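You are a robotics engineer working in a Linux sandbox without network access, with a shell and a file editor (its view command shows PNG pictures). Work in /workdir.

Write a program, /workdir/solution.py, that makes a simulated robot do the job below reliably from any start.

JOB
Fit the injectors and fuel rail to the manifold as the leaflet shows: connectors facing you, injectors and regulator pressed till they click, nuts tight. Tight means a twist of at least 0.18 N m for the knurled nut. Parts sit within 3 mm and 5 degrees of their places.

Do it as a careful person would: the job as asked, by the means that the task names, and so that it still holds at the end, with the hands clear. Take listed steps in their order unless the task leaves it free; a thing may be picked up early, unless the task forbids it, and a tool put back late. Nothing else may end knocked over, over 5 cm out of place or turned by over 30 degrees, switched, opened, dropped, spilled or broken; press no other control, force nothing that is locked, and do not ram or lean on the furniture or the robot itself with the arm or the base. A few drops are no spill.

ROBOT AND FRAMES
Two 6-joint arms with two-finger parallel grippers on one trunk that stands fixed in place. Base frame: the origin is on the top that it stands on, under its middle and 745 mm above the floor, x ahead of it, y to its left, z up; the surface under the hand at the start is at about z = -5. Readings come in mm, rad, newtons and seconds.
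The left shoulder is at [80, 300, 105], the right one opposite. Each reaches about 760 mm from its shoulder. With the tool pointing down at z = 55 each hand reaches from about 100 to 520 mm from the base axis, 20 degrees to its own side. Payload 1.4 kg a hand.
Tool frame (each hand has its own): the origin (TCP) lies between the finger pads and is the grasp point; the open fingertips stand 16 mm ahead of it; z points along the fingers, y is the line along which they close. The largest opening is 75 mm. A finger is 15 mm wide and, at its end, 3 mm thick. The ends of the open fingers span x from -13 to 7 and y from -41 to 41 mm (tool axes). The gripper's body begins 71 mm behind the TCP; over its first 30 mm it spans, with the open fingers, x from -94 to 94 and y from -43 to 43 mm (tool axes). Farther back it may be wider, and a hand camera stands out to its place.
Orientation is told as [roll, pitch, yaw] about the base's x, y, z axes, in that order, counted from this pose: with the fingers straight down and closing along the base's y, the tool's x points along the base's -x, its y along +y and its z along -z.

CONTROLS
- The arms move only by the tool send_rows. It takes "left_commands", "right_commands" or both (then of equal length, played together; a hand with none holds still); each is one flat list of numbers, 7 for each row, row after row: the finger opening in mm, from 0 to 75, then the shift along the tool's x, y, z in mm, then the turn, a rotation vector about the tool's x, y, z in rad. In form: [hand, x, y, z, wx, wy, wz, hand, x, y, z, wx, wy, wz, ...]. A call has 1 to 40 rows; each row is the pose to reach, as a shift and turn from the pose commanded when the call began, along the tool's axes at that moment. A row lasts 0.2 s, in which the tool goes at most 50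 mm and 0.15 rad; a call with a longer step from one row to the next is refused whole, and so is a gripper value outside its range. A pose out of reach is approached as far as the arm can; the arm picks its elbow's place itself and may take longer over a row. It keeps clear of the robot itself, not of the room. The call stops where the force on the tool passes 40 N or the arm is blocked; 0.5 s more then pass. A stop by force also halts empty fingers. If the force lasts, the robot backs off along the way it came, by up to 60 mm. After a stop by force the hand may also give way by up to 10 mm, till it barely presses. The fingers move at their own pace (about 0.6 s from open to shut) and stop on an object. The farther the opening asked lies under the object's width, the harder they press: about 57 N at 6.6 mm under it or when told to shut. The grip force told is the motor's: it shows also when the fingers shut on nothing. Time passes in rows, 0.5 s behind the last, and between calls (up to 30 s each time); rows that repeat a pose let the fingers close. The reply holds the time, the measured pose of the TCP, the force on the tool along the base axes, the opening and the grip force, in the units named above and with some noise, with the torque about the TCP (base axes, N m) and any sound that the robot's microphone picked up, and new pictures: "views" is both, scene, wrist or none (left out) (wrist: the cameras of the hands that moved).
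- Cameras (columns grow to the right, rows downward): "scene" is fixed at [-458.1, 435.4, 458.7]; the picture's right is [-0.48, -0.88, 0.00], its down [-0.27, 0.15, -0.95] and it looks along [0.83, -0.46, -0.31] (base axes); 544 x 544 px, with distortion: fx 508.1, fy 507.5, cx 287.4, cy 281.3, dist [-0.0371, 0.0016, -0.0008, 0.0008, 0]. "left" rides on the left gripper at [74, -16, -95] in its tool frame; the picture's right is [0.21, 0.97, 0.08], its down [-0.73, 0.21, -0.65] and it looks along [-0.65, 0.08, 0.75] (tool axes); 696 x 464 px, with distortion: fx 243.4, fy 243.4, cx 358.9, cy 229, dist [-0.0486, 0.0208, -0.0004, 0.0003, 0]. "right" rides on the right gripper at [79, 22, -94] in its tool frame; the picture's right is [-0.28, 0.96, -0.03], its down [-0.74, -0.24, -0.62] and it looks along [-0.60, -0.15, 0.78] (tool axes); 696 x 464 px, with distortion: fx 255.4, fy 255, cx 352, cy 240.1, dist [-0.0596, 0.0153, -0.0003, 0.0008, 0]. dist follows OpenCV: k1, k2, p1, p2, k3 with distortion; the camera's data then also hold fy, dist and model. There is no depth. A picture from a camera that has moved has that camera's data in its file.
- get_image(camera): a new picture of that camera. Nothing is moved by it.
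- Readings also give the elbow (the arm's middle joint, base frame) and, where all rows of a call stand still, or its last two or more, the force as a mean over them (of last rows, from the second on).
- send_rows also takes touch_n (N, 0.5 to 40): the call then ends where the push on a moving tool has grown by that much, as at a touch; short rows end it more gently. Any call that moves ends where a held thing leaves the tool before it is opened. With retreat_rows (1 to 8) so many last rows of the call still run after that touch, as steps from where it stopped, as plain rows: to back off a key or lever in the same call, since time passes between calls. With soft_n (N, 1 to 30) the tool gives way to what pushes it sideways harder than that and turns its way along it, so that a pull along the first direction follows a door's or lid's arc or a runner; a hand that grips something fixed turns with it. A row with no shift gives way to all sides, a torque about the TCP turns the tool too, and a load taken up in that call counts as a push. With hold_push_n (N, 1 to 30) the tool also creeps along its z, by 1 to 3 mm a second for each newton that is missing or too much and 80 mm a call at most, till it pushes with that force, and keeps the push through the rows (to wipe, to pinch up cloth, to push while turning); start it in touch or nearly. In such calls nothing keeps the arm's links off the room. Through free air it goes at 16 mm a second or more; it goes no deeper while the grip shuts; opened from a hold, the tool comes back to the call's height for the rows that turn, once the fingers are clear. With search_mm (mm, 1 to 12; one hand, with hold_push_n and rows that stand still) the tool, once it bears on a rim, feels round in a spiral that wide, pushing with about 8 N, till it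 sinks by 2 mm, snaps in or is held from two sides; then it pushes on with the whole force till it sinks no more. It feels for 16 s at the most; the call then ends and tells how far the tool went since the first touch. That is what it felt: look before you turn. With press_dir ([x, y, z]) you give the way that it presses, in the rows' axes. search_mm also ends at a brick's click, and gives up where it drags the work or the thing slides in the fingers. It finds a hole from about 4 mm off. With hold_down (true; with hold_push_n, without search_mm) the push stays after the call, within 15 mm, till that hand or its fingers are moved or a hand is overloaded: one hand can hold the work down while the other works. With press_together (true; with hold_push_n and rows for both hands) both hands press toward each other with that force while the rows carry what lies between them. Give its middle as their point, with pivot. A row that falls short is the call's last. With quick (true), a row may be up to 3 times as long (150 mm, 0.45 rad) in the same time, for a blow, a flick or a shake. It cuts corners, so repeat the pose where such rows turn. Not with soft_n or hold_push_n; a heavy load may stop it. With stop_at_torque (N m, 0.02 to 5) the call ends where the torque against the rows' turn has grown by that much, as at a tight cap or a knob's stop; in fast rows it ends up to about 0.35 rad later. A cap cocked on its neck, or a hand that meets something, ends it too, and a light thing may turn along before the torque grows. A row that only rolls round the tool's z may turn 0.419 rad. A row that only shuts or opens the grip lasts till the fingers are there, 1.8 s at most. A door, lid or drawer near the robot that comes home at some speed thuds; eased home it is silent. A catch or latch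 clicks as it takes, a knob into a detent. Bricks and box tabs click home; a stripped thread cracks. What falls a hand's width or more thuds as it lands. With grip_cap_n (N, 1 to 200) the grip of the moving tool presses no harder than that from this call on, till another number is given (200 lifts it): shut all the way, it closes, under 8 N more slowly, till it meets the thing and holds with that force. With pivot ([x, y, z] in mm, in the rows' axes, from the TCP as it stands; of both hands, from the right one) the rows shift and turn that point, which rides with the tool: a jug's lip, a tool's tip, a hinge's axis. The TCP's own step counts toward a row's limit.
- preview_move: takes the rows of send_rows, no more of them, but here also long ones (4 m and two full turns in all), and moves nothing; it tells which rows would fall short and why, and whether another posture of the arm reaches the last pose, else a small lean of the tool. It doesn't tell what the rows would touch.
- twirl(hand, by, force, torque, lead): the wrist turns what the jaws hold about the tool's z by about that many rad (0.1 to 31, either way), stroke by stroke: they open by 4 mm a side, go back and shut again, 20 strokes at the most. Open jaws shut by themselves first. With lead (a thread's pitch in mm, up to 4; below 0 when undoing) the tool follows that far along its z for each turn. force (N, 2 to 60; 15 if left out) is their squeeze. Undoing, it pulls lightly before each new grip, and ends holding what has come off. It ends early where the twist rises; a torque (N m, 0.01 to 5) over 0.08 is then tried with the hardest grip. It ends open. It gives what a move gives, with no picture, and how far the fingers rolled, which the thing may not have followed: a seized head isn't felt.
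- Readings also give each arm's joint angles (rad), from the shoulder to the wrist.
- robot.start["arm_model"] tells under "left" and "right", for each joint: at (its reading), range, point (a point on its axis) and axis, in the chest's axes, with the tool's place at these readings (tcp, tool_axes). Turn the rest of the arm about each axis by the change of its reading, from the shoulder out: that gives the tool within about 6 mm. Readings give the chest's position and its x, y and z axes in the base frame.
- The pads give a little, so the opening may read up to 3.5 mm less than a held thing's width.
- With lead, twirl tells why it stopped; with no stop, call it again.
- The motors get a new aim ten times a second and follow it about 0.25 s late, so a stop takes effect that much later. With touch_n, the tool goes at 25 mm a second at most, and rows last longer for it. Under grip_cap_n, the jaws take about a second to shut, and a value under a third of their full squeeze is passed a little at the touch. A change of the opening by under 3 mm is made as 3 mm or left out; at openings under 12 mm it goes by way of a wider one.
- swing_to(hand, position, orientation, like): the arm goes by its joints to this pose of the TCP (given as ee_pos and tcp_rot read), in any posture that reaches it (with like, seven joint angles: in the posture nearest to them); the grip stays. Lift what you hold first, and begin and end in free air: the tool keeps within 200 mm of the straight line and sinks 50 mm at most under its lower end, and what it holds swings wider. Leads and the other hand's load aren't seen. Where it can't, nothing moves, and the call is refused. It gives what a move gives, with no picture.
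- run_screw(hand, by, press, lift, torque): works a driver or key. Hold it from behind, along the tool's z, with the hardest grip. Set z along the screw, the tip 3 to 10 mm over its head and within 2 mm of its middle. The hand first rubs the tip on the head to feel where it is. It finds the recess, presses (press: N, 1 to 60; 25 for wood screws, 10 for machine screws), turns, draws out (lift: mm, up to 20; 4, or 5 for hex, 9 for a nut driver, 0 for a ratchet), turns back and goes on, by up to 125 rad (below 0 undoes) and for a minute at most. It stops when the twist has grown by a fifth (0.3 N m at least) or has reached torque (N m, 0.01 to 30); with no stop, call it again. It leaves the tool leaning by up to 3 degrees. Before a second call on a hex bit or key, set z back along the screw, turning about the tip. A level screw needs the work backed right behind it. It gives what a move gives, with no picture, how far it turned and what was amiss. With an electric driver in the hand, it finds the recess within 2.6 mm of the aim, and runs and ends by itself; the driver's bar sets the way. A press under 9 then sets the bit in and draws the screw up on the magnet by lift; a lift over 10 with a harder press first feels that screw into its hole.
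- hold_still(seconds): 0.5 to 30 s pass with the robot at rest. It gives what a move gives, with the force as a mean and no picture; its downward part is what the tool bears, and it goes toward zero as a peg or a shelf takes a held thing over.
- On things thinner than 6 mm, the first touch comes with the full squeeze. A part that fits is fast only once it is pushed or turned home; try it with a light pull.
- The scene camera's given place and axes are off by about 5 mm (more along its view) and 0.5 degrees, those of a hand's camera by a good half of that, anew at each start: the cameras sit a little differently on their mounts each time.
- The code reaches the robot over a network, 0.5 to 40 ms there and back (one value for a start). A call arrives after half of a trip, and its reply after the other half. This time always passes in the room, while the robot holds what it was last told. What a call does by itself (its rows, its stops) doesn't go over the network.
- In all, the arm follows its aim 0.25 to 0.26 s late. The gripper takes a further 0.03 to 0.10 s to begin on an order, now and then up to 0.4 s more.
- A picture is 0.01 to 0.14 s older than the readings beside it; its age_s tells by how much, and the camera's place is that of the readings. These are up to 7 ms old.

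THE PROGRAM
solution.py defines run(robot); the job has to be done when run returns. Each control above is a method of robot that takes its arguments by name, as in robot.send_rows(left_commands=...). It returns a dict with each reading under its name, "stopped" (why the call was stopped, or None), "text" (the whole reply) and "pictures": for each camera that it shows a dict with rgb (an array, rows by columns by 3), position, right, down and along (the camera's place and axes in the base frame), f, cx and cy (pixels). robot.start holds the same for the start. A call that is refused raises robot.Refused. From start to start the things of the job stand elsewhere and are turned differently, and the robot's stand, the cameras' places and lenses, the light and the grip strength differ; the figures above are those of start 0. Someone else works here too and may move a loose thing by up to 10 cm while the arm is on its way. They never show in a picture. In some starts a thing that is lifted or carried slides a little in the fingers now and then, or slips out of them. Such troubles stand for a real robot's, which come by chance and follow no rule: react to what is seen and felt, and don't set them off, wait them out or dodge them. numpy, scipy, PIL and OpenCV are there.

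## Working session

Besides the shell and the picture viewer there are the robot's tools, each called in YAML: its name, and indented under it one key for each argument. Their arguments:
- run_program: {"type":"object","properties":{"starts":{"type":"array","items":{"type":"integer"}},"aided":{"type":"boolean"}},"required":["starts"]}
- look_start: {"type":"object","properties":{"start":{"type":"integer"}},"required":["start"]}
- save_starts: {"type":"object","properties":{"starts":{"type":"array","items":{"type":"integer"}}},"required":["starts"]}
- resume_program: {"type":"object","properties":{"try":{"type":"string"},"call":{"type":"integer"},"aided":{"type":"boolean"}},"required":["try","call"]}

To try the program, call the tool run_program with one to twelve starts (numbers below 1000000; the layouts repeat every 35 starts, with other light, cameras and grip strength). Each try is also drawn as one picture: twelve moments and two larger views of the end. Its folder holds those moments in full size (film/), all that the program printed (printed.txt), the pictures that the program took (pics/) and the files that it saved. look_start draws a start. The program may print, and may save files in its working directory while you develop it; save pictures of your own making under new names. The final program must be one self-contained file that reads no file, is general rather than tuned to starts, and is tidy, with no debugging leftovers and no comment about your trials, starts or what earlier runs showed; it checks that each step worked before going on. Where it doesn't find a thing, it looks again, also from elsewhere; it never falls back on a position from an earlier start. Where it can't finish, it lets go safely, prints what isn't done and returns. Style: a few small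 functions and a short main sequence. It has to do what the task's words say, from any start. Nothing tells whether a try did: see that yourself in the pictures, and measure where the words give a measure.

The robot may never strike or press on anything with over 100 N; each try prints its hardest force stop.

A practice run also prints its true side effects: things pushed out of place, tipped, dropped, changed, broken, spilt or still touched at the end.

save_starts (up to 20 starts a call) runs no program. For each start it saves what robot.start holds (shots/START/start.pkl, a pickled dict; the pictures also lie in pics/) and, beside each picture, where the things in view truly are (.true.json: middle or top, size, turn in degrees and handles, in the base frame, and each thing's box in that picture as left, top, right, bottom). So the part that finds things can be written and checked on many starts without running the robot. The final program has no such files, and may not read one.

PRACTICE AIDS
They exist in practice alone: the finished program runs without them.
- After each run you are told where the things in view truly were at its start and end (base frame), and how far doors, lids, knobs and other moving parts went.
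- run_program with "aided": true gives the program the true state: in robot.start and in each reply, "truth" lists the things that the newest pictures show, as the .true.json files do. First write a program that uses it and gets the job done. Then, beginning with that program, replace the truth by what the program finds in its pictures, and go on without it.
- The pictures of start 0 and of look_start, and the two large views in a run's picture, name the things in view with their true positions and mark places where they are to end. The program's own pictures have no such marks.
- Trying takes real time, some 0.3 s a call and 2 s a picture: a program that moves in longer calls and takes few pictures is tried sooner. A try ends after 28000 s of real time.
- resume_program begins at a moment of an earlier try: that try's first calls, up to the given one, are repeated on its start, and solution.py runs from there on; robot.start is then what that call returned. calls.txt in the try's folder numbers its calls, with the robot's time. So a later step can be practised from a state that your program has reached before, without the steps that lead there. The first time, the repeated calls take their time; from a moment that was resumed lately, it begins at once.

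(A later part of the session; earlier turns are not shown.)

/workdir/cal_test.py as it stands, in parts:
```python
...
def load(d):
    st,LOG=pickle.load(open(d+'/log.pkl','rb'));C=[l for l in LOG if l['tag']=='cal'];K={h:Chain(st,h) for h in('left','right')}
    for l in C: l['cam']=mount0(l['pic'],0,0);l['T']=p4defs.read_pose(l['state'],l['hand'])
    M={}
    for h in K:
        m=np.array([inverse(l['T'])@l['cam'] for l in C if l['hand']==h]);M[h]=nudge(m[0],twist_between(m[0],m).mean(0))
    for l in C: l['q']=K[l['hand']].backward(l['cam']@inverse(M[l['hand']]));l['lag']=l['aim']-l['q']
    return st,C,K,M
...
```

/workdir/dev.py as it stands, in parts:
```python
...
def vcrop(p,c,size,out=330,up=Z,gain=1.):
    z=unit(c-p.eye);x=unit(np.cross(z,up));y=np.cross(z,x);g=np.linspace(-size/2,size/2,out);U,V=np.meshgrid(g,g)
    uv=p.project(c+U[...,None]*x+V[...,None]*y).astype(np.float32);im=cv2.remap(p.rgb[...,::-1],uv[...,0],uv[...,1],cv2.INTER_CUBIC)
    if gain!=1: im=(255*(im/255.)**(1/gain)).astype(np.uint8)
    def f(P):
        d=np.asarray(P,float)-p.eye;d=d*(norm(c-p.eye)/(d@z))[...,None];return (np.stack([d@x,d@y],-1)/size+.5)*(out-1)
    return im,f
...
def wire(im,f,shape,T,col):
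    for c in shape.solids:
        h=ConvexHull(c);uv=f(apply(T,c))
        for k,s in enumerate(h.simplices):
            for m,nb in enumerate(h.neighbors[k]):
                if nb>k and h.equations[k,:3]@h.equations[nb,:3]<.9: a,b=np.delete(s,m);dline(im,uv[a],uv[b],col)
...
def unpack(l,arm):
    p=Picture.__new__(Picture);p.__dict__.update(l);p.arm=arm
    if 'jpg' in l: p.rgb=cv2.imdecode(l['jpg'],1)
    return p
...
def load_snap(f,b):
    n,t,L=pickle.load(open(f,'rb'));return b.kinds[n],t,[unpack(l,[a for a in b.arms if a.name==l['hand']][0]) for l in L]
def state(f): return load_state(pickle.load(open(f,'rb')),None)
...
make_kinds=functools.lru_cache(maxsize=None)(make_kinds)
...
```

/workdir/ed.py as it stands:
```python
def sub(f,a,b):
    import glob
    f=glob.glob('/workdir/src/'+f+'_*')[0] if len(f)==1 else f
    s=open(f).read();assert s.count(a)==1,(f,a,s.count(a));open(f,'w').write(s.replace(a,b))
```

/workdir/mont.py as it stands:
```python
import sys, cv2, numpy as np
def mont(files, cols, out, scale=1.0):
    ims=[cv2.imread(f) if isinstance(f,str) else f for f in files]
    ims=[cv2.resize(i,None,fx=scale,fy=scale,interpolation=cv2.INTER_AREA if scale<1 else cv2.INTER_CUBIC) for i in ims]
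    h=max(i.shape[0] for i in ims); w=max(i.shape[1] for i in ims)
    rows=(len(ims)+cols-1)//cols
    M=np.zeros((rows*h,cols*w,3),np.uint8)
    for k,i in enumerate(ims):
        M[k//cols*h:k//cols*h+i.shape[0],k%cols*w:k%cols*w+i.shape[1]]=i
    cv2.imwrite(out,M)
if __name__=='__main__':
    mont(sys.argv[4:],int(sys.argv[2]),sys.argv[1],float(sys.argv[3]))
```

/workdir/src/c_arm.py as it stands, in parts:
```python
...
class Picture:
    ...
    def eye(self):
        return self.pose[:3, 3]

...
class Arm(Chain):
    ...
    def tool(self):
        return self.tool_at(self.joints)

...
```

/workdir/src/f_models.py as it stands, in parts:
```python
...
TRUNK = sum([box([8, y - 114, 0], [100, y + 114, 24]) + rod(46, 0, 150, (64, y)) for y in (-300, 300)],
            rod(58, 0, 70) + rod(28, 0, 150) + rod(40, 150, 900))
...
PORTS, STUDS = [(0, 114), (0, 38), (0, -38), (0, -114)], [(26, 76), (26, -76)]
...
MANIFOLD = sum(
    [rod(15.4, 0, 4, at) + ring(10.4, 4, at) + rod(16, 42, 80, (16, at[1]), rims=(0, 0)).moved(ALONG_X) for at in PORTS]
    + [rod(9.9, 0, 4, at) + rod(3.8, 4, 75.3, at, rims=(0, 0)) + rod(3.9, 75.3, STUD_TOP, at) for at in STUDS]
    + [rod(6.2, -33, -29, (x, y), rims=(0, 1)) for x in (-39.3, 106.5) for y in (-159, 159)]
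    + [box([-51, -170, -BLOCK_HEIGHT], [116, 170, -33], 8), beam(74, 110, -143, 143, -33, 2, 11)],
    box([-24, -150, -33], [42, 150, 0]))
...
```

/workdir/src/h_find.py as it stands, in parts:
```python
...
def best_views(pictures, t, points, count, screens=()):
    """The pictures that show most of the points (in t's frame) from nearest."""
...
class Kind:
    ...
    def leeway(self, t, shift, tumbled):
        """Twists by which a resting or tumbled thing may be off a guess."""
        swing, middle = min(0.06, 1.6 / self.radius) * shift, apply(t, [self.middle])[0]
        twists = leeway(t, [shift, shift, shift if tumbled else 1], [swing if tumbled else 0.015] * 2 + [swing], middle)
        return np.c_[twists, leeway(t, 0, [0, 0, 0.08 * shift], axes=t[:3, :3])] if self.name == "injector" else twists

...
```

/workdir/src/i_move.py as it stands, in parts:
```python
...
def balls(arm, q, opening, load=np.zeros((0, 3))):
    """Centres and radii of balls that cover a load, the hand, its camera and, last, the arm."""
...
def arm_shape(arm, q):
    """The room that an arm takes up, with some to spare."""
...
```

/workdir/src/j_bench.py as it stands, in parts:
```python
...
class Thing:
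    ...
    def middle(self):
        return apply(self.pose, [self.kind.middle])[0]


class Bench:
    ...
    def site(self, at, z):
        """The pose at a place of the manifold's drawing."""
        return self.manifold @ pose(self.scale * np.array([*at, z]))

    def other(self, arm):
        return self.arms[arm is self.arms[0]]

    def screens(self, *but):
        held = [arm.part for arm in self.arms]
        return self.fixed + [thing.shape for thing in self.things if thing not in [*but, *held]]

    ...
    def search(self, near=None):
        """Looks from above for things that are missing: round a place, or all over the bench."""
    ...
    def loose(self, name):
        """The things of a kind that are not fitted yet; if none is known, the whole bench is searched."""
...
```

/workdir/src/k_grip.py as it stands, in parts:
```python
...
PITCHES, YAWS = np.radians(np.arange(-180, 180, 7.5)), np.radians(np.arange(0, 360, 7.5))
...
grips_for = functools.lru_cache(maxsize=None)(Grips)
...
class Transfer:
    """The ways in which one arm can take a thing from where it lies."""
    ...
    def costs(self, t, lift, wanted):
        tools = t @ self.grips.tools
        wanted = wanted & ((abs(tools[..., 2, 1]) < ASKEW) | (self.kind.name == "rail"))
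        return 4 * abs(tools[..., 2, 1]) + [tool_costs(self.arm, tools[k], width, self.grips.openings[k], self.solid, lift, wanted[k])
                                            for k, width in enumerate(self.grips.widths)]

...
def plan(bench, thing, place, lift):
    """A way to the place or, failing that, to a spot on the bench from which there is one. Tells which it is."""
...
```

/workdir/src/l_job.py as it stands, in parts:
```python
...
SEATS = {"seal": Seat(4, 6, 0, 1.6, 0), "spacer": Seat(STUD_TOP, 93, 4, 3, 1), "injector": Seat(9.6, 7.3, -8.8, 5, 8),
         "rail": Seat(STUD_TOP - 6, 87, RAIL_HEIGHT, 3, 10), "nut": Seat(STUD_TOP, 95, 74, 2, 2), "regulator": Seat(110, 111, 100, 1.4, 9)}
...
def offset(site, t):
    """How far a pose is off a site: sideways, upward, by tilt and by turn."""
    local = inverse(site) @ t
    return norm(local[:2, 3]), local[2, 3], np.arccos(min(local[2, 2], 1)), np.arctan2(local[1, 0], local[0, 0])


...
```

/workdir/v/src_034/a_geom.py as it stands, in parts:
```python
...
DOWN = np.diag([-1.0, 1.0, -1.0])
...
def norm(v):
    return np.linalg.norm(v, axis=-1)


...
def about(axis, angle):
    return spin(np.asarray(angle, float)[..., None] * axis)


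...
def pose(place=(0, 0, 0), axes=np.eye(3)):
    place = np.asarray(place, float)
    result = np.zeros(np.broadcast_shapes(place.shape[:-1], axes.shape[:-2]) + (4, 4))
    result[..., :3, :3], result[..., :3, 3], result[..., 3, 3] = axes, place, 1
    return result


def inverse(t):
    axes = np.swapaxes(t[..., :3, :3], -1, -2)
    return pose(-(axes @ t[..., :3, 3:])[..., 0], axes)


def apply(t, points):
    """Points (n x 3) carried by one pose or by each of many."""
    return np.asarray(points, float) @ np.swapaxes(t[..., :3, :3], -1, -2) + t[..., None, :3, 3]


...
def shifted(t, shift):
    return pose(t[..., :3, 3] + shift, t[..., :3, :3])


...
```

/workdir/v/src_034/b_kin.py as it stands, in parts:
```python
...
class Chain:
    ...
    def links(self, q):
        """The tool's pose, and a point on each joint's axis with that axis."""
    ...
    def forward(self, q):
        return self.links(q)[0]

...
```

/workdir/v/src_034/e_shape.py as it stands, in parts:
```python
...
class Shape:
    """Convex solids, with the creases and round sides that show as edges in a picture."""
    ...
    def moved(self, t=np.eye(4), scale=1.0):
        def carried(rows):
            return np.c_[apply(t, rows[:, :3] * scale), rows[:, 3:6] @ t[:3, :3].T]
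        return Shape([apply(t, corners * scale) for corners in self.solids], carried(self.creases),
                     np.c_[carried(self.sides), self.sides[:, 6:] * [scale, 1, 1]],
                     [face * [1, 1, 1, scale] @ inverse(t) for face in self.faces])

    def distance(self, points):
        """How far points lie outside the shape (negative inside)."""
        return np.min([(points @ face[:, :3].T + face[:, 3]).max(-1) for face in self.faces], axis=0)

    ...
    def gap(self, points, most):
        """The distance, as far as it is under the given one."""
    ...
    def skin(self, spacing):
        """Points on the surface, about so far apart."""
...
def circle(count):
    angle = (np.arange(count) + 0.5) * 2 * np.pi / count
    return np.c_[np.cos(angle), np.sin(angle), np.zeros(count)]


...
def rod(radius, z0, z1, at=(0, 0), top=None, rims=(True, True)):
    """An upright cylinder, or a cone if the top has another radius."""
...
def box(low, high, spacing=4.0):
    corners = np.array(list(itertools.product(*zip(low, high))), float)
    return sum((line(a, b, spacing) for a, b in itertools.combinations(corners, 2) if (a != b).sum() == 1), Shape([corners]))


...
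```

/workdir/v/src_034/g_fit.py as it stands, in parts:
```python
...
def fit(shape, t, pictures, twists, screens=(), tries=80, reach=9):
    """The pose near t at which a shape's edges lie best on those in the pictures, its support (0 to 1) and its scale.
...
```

```bash
cd /workdir; cat > k5.py <<'E'
from dev import *
run='037_start11';b=state(f'runs/{run}/s/0743_state.pkl');th=max([t for t in b.things if t.kind.name=='injector'],key=lambda t:t.middle[1]);o=[]
for f in sorted(glob.glob(f'runs/{run}/s/*_refit.pkl')+glob.glob(f'runs/{run}/s/*_sight.pkl')):
    c=int(os.path.basename(f)[:4])
    if c<450: continue
    k,t,P=load_snap(f,b)
    if len(P)<2: continue
    t,s,_=fit(th.kind.shape,th.pose,P,th.kind.leeway(th.pose,1,True),b.screens(th),20,6);o.append('%d %s %.1f(%.2f)'%(c,k.name[:3],57.3*offset(b.site(PORTS[0],-8.8),t)[3],s))
print(*o,sep='; ')
E
python3 k5.py; A=743 N=30 W=130 ./lg 037_start11 'MISHAP|inspect|stroke|feel|press'
```

```text
452 inj -0.6(0.53); 502 inj -1.0(0.55); 508 inj -2.1(0.54); 524 inj -0.4(0.49); 548 inj -0.4(0.56); 578 inj -1.7(0.49); 584 inj -3.4(0.51); 600 inj -0.4(0.50); 622 inj 0.3(0.50); 647 inj -0.5(0.52); 698 inj -2.3(0.58); 702 inj -2.5(0.57); 718 inj -2.2(0.53); 743 inj -2.4(0.54); 788 rai -0.6(0.36); 794 rai -0.3(0.32); 810 rai -0.9(0.28); 834 nut -0.8(0.29); 838 nut -1.1(0.27); 854 nut -3.5(0.26); 1020 nut -3.3(0.17); 1212 nut -2.3(0.11); 1253 nut -4.1(0.12); 1274 nut -1.2(0.23); 1278 nut -3.8(0.27); 1294 nut -5.4(0.16); 1460 nut -1.9(0.18); 1655 nut -4.6(0.21); 1707 nut -4.0(0.12); 1815 reg -6.9(0.28); 1821 reg -7.4(0.29); 1837 reg -6.6(0.32); 1862 reg -6.1(0.33)
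743 1143 inspect injector aside 0.7 height 0.4 tilt 0.7 yaw -1 True [([397 -105 71] tilt 1 yaw -85 [25 117])]
794 1223 feel [0.02 -0.09 -0.44] -> [-0.59 -1.26 -9.63] seen [-0.68 -1.54 -8.58] [2 0 -3.6] [([405 11 145] tilt 0 yaw -83 [120 170
797 1230 press 10 [-1.86 -1.84 -0.56] [-1.1 -0.8 6] False
810 1245 inspect rail aside 1.2 height 1 tilt 0.8 yaw 0.1 False [([405 11 127] tilt 2 yaw -84 [101 152])]
838 1286 feel [0.55 0.24 4.22] -> [0.51 -0.23 -6.97] seen [0.21 0.35 -6.88] [2.5 -1.2 0.8] [([409 95 136] tilt 0 yaw 68 [129 144])
841 1293 press 2 [0.4 1.39 10.01] [0.4 -0.6 7] False
854 1309 inspect nut aside 1.1 height 9.4 tilt 1.7 yaw -180 False [([409 95 131] tilt 0 yaw 70 [123 138])]
854 1309 stroke 9.4 left [60. 20.12]
1020 1526 inspect nut aside 1.5 height 5.2 tilt 0.9 yaw 0 False [([409 95 126] tilt 0 yaw -95 [118 134])]
1020 1526 stroke 5.2 left [50. 15.12]
1212 1766 inspect nut aside 1.4 height 1.3 tilt 0.4 yaw 0.1 False [([409 95 122] tilt 0 yaw 125 [114 129])]
1212 1766 stroke 1.3 left [40. 12.62]
1253 1822 inspect nut aside 0.6 height 0.6 tilt 1.4 yaw 0 True [([409 95 121] tilt 0 yaw 34 [114 129])]
1278 1860 feel [-0.07 0. 3.05] -> [0.64 -1.15 -7.98] seen [0.49 0.24 -7.66] [2.5 1.9 -0.5] [([427 -62 137] tilt 0 yaw -23 [129 145
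1281 1868 press 2 [-0.82 2.26 9.24] [0 0.7 7.7] False
1294 1885 inspect nut aside 0.9 height 9.9 tilt 0.6 yaw -22.1 False [([427 -62 131] tilt 0 yaw -23 [123 138])]
1294 1885 stroke 9.9 right [57.5 20.12]
1460 2102 inspect nut aside 1.5 height 5.7 tilt 0.6 yaw 0 False [([427 -62 126] tilt 0 yaw -130 [118 134])]
1460 2102 stroke 5.7 right [50. 17.62]
1655 2341 inspect nut aside 1 height 1.4 tilt 1.1 yaw -0 False [([427 -62 122] tilt 0 yaw 90 [114 130])]
1655 2341 stroke 1.4 right [35. 15.12]
1707 2408 inspect nut aside 1.6 height 0.8 tilt 1.4 yaw -0 True [([427 -62 121] tilt 0 yaw -54 [114 129])]
1724 2437 MISHAP the fingers missed the regulator [set_in bring take] [([462 -336 11] tilt 104 yaw 53 [-25 47])]
1764 2488 MISHAP the fingers missed the regulator [set_in bring take] [([462 -335 11] tilt 104 yaw 54 [-25 47])]
1821 2560 feel [-0.4 -0.05 2.89] -> [-0.52 1.77 -1.67] seen [0.42 0.49 -1.34] [0.8 -2 0] [([408 -144 179] tilt 1 yaw -52 [149 210]
1824 2568 press 9 [-0.48 -2.64 1.02] [-1.6 -1.4 9.9] False
1837 2583 inspect regulator aside 0.5 height 2.4 tilt 1.9 yaw 164.8 False [([408 -146 174] tilt 2 yaw -52 [142 205])]
1849 2602 press 15 [-1.43 -1.5 0.45] [-0.1 -0.4 14.8] False
1851 2607 press 22 [-2.75 -0.95 -5.3 ] [-0.6 0.6 19.9] True
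1862 2621 inspect regulator aside 0.6 height -2.1 tilt 0.6 yaw 164.8 True [([408 -145 169] tilt 0 yaw -53 [138 199])]
```

```bash
cd /workdir; cp -r src v/src_037; cat > e.py <<'E'
from ed import sub
sub('k','(PITCHES[:, None] > -0.5)','(PITCHES[:, None] > -1.45)')
E
PYTHONPATH=. python3 e.py; cat > k6.py <<'E'
from dev import *
b=state('runs/037_start14/s/0286_state.pkl');th=b.loose('seal')[0];site=b.site(PORTS[3],0)
for flip in (0,1):
    if flip: th.pose=th.pose@pose(th.kind.skin.max(0)*Z,DOWN)
    print(th.pose[:3,2])
    for a in b.arms:
        T=Transfer(b,a,th,th.pose,True);print(a.name,np.degrees(PITCHES[np.isfinite(T.taking).any((0,2))]))
    try: plan(b,th,site,22)
    except Mishap as m: print(m)
b=state('runs/037_start16/s/0949_state.pkl');th=b.loose('rail')[0];s=SEATS['rail']
for i in range(3):
    r=plan(b,th,b.site((0,0),s.end),(s.rim-s.end)*b.scale+18)
    if r[0]: break
    th.pose=r[4]
E
python3 k6.py
```

```text
[ 0.53 -0.85  0.02]
left []
right [-120.  -112.5 -105.   -97.5  -90.   -82.5  -75.   -67.5  -60.    90.    97.5  105. ]
no hand can take the seal
[-0.53  0.85 -0.02]
left []
right [-90.  -82.5 -75.  -67.5  60.   67.5  75.   82.5  90.   97.5 105.  112.5 120. ]
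no hand can take the seal
949 0 plan rail [ 308.78 -172.59   22.7 ] direct 10.12 left hold 1 pitch -53 [ 411.02 -189.77  113.31]
```

```bash
cd /workdir; cat > k7.py <<'E'
from dev import *
F={}
for d in sorted(glob.glob('runs/03[2-9]_start*')):
    S=sorted(glob.glob(d+'/s/*_state.pkl'))
    if S: F[int(d.split('start')[1])]=S[0]
B={k:pickle.load(open(f,'rb')) for k,f in F.items()}
for k,s in sorted(B.items()): print(k,s['manifold'][:2,3].round(),'%.0f %.2f'%(57.3*np.arcsin(s['manifold'][1,0]),s['scale']),[round(a['errors'][3].item(),2) for a in s['arms']],end='; ')
print();rng=np.random.default_rng(0);R=[]
def log(*a):pass
for ka in list(B):
  b=state(F[ka]);b.things=[]
  for km in rng.choice(list(B),5):
    b.scale=sc=[.95,1.0,1.04,1.075][rng.integers(4)];M=B[km]['manifold'].copy();M[2,3]=41.5*sc;b.manifold=M;b.kinds=make_kinds(sc);b.fixed=[MANIFOLD.moved(scale=sc).moved(M),Shape(B[km]['fixed'][0]),TRUNK]
    s=SEATS['rail'];site=b.site((0,0),s.end);th=Thing(b.kinds['rail'],site);o=[]
    for a in b.arms:
        T=Transfer.__new__(Transfer);T.arm,T.kind,T.grips=a,th.kind,grips_for(th.kind,sc);T.solid=sum(b.fixed,Shape())
        c=T.costs(shifted(site,3*Z),(s.rim-s.end)*sc+15,np.isfinite(T.grips.costs)&T.grips.proper)+T.grips.costs
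        o.append((c.min(),np.degrees(PITCHES[np.unravel_index(c.argmin(),c.shape)[1]])))
    R.append((*min(o),ka,km,sc))
R=np.array(sorted(R));print(len(R),np.percentile(R[:,0],[25,50,75,90]));print(R[-14:])
E
python3 k7.py
```

```text
0 [407. -63.] 11 1.05 [-0.0, 0.05]; 1 [367. -31.] 11 1.04 [-0.03, 0.04]; 2 [ 386. -186.] 7 1.04 [0.02, 0.05]; 3 [385.  -7.] -6 0.96 [0.02, 0.0]; 4 [386. -85.] 9 0.94 [-0.09, 0.04]; 5 [390.  85.] -11 1.07 [0.06, -0.0]; 6 [ 390. -100.] 12 1.03 [-0.0, 0.04]; 7 [385.  -0.] 12 0.95 [0.05, 0.06]; 8 [397. -32.] 10 1.06 [0.02, 0.03]; 9 [388. -88.] -8 0.93 [-0.0, -0.02]; 10 [410. -67.] 13 1.07 [0.05, 0.02]; 11 [388.  14.] 6 1.04 [-0.06, -0.05]; 12 [ 388. -119.] 7 1.02 [0.05, 0.01]; 13 [ 371. -120.] 1 1.08 [-0.1, 0.04]; 14 [ 375. -100.] -11 0.96 [0.02, -0.01]; 15 [ 384. -143.] 3 0.97 [0.09, -0.03]; 16 [ 411. -190.] 10 1.08 [0.02, 0.05]; 17 [ 364. -135.] -10 0.98 [-0.06, 0.02]; 18 [380.  26.] -5 1.00 [0.02, -0.0]; 19 [ 346. -138.] -3 1.07 [0.03, -0.05]; 20 [ 365. -186.] 3 1.04 [0.03, 0.05]; 21 [403.  64.] -9 0.93 [0.0, 0.1]; 22 [312. -89.] -12 1.02 [-0.02, -0.02]; 
115 [0.47 0.74 0.87 1.29]
[[  1.29 -37.5   12.    10.     1.07]
 [  1.29 -37.5   15.    10.     1.04]
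 [  1.29 -37.5   16.    10.     1.07]
 [  1.29 -37.5   18.    10.     1.04]
 [  1.29 -37.5   22.    10.     1.07]
 [  1.3  -37.5   17.     6.     1.07]
 [  1.76  30.    19.    15.     1.07]
 [  1.94  22.5   14.     2.     1.04]
 [  1.96  22.5   22.     2.     1.04]
 [  1.97  22.5   17.    16.     0.95]
 [  1.97  22.5   17.    16.     0.95]
 [  2.54 -52.5    6.    16.     1.04]
 [  2.54 -52.5    8.    16.     1.  ]
 [  2.57 -52.5   10.    16.     1.07]]
```

```bash
cd /workdir; cat s1.py; cat > k8.py <<'E'
from dev import *
run='037_start20';b=state(f'runs/{run}/s/1579_state.pkl');ims=[];c=np.array([114,-272,18.])
for k in (1609,1707):
    near,L=pickle.load(open(f'runs/{run}/s/{k}_search.pkl','rb'));P=[unpack(l,[a for a in b.arms if a.name==l['hand']][0]) for l in L]
    for p in best_views(P,pose(c),12*circle(4),6,b.screens()): ims.append(vcrop(p,c,130,240,up=Z+.01*X)[0])
cv2.imwrite('v/a.png',np.vstack([np.hstack(ims[:6]),np.hstack(ims[6:12])]))
E
python3 k8.py;  A=1600 N=24 W=210 ./lg 037_start20 'joint reg'
```

```text
from dev import *
import re
def case(run,c):
    near,L=pickle.load(open(f'runs/{run}/s/{c:04d}_search.pkl','rb'))
    S=[f for f in sorted(glob.glob(f'runs/{run}/s/*_state.pkl')) if int(os.path.basename(f)[:4])<c][-1];b=state(S)
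    n=near
    if near is None:
        for f in sorted(glob.glob(f'runs/{run}/s/*_search.pkl'))[::-1]:
            if int(os.path.basename(f)[:4])<c:
                n=pickle.load(open(f,'rb'))[0]
                if n is not None: break
    for a in b.arms:
        if a.part: a.part.pose=a.held;a.part=None
    th=min(b.things,key=lambda t:norm(t.middle-n));b.things.remove(th)
    P=[unpack(l,[a for a in b.arms if a.name==l['hand']][0]) for l in L]
    line=[l for l in open(f'runs/{run}/out.txt') if 'MISHAP' in l and int(l.split()[0])<c][-1]
    m=re.search(r"\(\[(.*?)\], 'tilt', (.*?), 'yaw', (.*?),",line);tr=(np.array(eval(m[1])),float(m[2]),float(m[3])) if m else None
    return b,th,near,P,tr
def cases():
    for f in sorted(glob.glob('runs/*/s/*_search.pkl')): yield f.split('/')[1],int(os.path.basename(f)[:4])
if __name__=='__main__':
    import dev
    C=[(sys.argv[1],int(c)) for c in sys.argv[2:]] if len(sys.argv)>2 else list(cases())[int(sys.argv[1])::2]
    if len(sys.argv)==2: dev.OUT=open('/dev/null','w')
    for run,c in C:
        b,th,near,P,tr=case(run,c)
        if near is None and len(sys.argv)==2: continue
        n=len(b.things);t0=time.time();b.take_stock(P,near)
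        print(run,c,th.kind.name,len(P),None if near is None else near.round(),'true',tr,'found',[(t.kind.name,t.middle.round(),round(57.3*np.arccos(min(1,t.pose[2,2]))),round(57.3*np.arctan2(t.pose[1,1],t.pose[0,1]))) for t in b.things[n:]],'%.0fs'%(time.time()-t0),flush=True)
1806 2971 joint regulator [117. -268. 20.] 0.46 0.57
```

View /workdir/v/a.png

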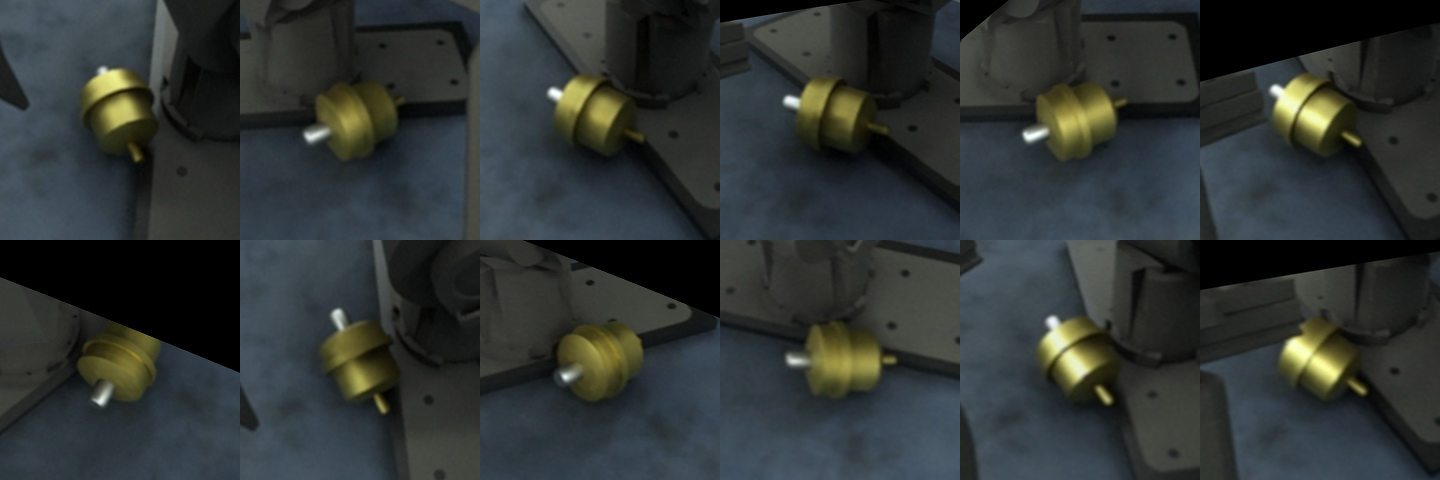

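```bash
cd /workdir; cat > k8.py <<'E'
from dev import *
run='037_start20';b=state(f'runs/{run}/s/1579_state.pkl');ims=[];c=np.array([80,-290,30.])
T=box([28, -300 - 100, 0], [100, -300 + 100, 20]) + rod(34, 20, 70, (64, -300))
for k in (1609,):
    near,L=pickle.load(open(f'runs/{run}/s/{k}_search.pkl','rb'));P=[unpack(l,[a for a in b.arms if a.name==l['hand']][0]) for l in L]
    for p in best_views(P,pose(c),80*circle(4),3,[]):
        im,f=vcrop(p,c,260,500,up=Z+.01*X,gain=1.7);wire(im,f,Shape(TRUNK.solids[3:5]),np.eye(4),(0,0,255));wire(im,f,T,np.eye(4),(0,255,0));ims.append(im)
cv2.imwrite('v/a.png',np.hstack(ims))
E
python3 k8.py
```

```text
(no output)
```

View /workdir/v/a.png

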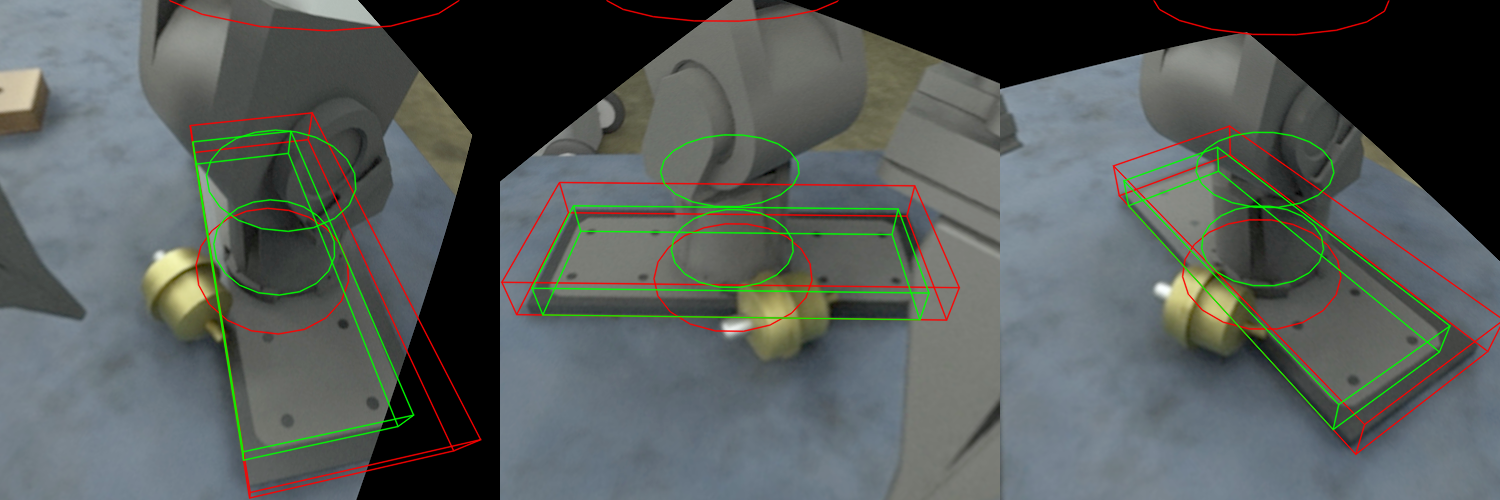

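```bash
cd /workdir; cat > k9.py <<'E'
from dev import *
import re
for f in sorted(glob.glob('runs/03[5-9]*/out.txt')+glob.glob('runs/04*/out.txt')):
    for l in open(f):
        if "robot's body" in l and 'MISHAP' not in l:
            c=int(l.split()[0]);g=f[:-7]+'s/%04d_state.pkl'%c
            if not os.path.exists(g): continue
            b=state(g);a=b.arms['right hand' in l];o=b.other(a);q=a.motors
            C,r=balls(a,q[None],a.width);C=apply(inverse(a.trim@a.foot),C[0]);J=a.links(q)[1]
            def seg(p,u,v): w=v-u;return norm(p-u-np.clip((p-u)@w/(w@w),0,1)[:,None]*w)
            d=seg(C[:-6],J[1],J[2])-r[:-6];k=d.argmin();d2=seg(C[:-6],J[2],J[3])-r[:-6];d3=seg(C[:-4],a.base*[1,1,0],a.base)-r[:-4]
            g2=TRUNK.gap(C,80)-r;g3=arm_shape(o,o.joints).gap(C,80)-r
            print(f[5:16],c,a.name,q,'upper %.0f'%d[k],k-len(C),apply(inverse(a.forward(q)),C[k:k+1])[0].round(),'fore %.0f'%d2.min(),d2.argmin()-len(C),'base %.0f'%d3.min(),d3.argmin()-len(C),'trunk %.0f'%g2.min(),g2.argmin()-len(C),'other %.0f'%g3.min(),g3.argmin()-len(C),a.tool[:3,3].round())
E
python3 k9.py
```

```text
037_start20 1514 right [ 1.25 -0.79  2.69  0.81  2.12  0.88] upper 71 -32 [ -0. -43. -92.] fore 31 -228 base 90 -32 trunk 20 -2 other 20 -2 [ 165. -180.   44.]
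037_start20 1523 right [ 0.9  -1.12  2.8   0.74  1.76  0.6 ] upper 62 -32 [  0. -43. -92.] fore 39 -135 base 80 -9 trunk 16 -99 other 20 -2 [ 165. -183.   44.]
037_start20 1537 right [ 1.35 -0.6   2.64  0.83  2.19  0.96] upper 80 -32 [  0. -43. -92.] fore 29 -219 base 98 -277 trunk 17 -7 other 20 -2 [ 162. -174.   38.]
037_start21 541 left [ 0.01 -0.77  2.76  0.7   1.79  0.49] upper 60 -8 [  62.  -14. -110.] fore 39 -129 base 63 -7 trunk 15 -7 other 20 -2 [213. 314.  25.]
037_start21 624 left [ 0.13 -0.96  2.76  0.78  1.91  0.57] upper 55 -8 [  62.  -14. -110.] fore 36 -159 base 62 -7 trunk 14 -7 other 20 -2 [212. 312.  46.]
037_start21 631 left [ 0.16 -0.67  2.71  0.73  1.94  0.58] upper 66 -7 [  90.  -18. -104.] fore 35 -159 base 69 -7 trunk 20 -2 other 20 -2 [215. 311.  28.]
037_start21 662 left [-0.11 -0.86  2.65  0.82  1.66  0.41] upper 49 -7 [  90.  -18. -104.] fore 40 -132 base 59 -7 trunk 10 -7 other 20 -2 [216. 314.  62.]
037_start22 720 right [1.38 0.73 1.21 0.97 2.17 1.29] upper 242 -144 [ -49.  -30. -195.] fore 30 -219 base 425 -32 trunk 20 -2 other 20 -2 [207. 173.  41.]
037_start3/ 454 left [ 0.25 -0.75  2.55  0.81  1.88  0.33] upper 45 -7 [  84.  -21. -110.] fore 37 -159 base 61 -7 trunk 12 -7 other 20 -2 [238. 292.  78.]
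037_start3/ 654 left [ 0.23 -0.8   2.61  0.79  1.91  0.41] upper 47 -7 [  84.  -21. -110.] fore 37 -159 base 62 -7 trunk 14 -7 other 20 -2 [231. 299.  68.]
```

```bash
cd /workdir; cat > k9.py <<'E'
from dev import *
import re
for f in sorted(glob.glob('runs/0[2-9]*/out.txt')):
    for l in open(f):
        if "robot's body" in l and 'MISHAP' not in l and l[0].isdigit():
            c=int(l.split()[0]);g=f[:-7]+'s/%04d_state.pkl'%c
            if not os.path.exists(g): continue
            try: b=state(g)
            except Exception: continue
            a=b.arms['right hand' in l];o=b.other(a);q=a.motors;T=a.forward(q)
            w=min((a,o),key=lambda w:norm(T[:3,3]-w.base));F=inverse(pose(w.base,about(Z,w.side*w.motors[0])))
            P=apply(F@T,np.array([a.told_mount[:3,3],[-94,0,-85],[0,43,-85],[0,-43,-85],[94,43,-85],[94,-43,-85]])).round().astype(int)
            print(f[5:16],c,a.name[0],w.name[0],'q2 %.2f'%w.motors[1],*P,re.search(r'short by (\d+)',l)[1])
print(a.base)
E
python3 k9.py
```

```text
034_start2/ 401 r l q2 -0.59 [ -38 -122  -39] [  74 -199   69] [  33 -127    7] [  -9 -202    8] [-30 -93 -55] [ -72 -169  -54] 5
037_start20 1514 r r q2 -0.79 [107  57 -39] [165 -75  65] [162  10   7] [ 90 -37   5] [124  72 -52] [ 52  25 -54] 5
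037_start20 1523 r r q2 -1.12 [ 69  74 -37] [161 -43  61] [132  44  14] [ 86 -26  -8] [ 79  96 -44] [ 34  26 -66] 5
037_start20 1537 r r q2 -0.60 [119  52 -47] [176 -81  57] [174   2  -5] [ 99 -38   3] [135  65 -63] [ 59  25 -55] 3
037_start21 541 l l q2 -0.77 [ 61 -58 -43] [189  41  32] [ 97  35 -15] [141 -39 -12] [ 28  -9 -61] [ 71 -83 -58] 6
037_start21 624 l l q2 -0.96 [ 62 -54 -39] [167  53  58] [83 39 -1] [135 -29   3] [ 25  -8 -57] [ 77 -76 -54] 4
037_start21 631 l l q2 -0.67 [ 72 -53 -43] [191  55  35] [98 41 -8] [152 -27 -15] [ 32  -7 -54] [ 85 -74 -61] 3
037_start21 662 l l q2 -0.86 [ 53 -60  -6] [190  27  69] [101  29  17] [134 -50  28] [ 28  -8 -30] [ 61 -87 -18] 4
037_start22 720 r l q2 -0.60 [  -6 -120  -40] [ 131 -185   54] [  69 -120    2] [  47 -203   -4] [ -4 -98 -53] [ -25 -181  -59] 5
037_start3/ 454 l l q2 -0.75 [ 78 -31   5] [208  40  93] [118  50  44] [154 -27  36] [46 21 -9] [ 83 -56 -17] 21
037_start3/ 654 l l q2 -0.80 [ 76 -37  -7] [197  46  84] [108  48  32] [151 -27  27] [ 40  12 -23] [ 83 -62 -28] 14
[ 60. 300. 105.]
```

```bash
cd /workdir; cat > e.py <<'E'
from ed import sub
sub('f','''[box([8, y - 114, 0], [100, y + 114, 24]) + rod(46, 0, 150, (64, y)) for y in (-300, 300)],''',
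 '''[box([20, y - 112, 0], [97, y + 112, 16]) + rod(35, 0, 65, (62, y)) + rod(46, 65, 150, (64, y)) for y in (-300, 300)],''')
E
PYTHONPATH=. python3 e.py; cat > k9.py <<'E'
from dev import *
import re
for f in sorted(glob.glob('runs/0[2-9]*/out.txt')):
    for l in open(f):
        if "robot's body" in l and 'MISHAP' not in l and l[0].isdigit():
            c=int(l.split()[0]);g=f[:-7]+'s/%04d_state.pkl'%c
            if not os.path.exists(g): continue
            try: b=state(g)
            except Exception: continue
            a=b.arms['right hand' in l];E=np.array([(a.forward(a.motors)@a.told_mount)[:3,3],(a.tool@a.mount)[:3,3]])
            print(f[5:16],c,a.name[0],E[0].round(),TRUNK.distance(E).round(),a.told_mount[:3,3].round())
R=[]
for f in sorted(glob.glob('runs/03[5-7]*/pics/*.json')):
    j=json.load(open(f));p=np.array(j.get('position',[999]*3),float)
    if p[0]<170 and p[2]<200: R.append((TRUNK.distance(p[None])[0].round(),f[5:-5],p.round()))
for r in sorted(R,key=lambda r:r[0])[:6]: print(*r)
E
python3 k9.py
```

```text
034_start2/ 401 r [ 58. 172.  66.] [50. 42.] [ 79.  14. -92.]
037_start20 1514 r [  39. -180.   66.] [50. 54.] [ 83.  21. -94.]
037_start20 1523 r [  45. -200.   68.] [52. 49.] [ 83.  21. -94.]
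037_start20 1537 r [  35. -173.   58.] [42. 46.] [ 83.  21. -94.]
037_start21 541 l [120. 242.  62.] [35. 32.] [ 83. -17. -97.]
037_start21 624 l [114. 238.  66.] [34. 31.] [ 83. -17. -97.]
037_start21 631 l [123. 236.  62.] [41. 38.] [ 83. -17. -97.]
037_start21 662 l [120. 247.  99.] [31. 28.] [ 83. -17. -97.]
037_start22 720 r [ 89. 183.  65.] [49. 53.] [ 82.  22. -95.]
037_start3/ 454 l [128. 250. 110.] [36. 33.] [ 78. -17. -97.]
037_start3/ 654 l [125. 247.  98.] [36. 33.] [ 78. -17. -97.]
6.0 037_start21/pics/353_right [-10. -44. 147.]
21.0 037_start19/pics/743_left [-29.  54. 146.]
26.0 037_start19/pics/361_left [109. 244. 171.]
26.0 037_start19/pics/827_left [ 60.  28. 163.]
31.0 037_start21/pics/714_left [120. 246.  99.]
33.0 037_start3/pics/278_left [140. 318. 168.]
```

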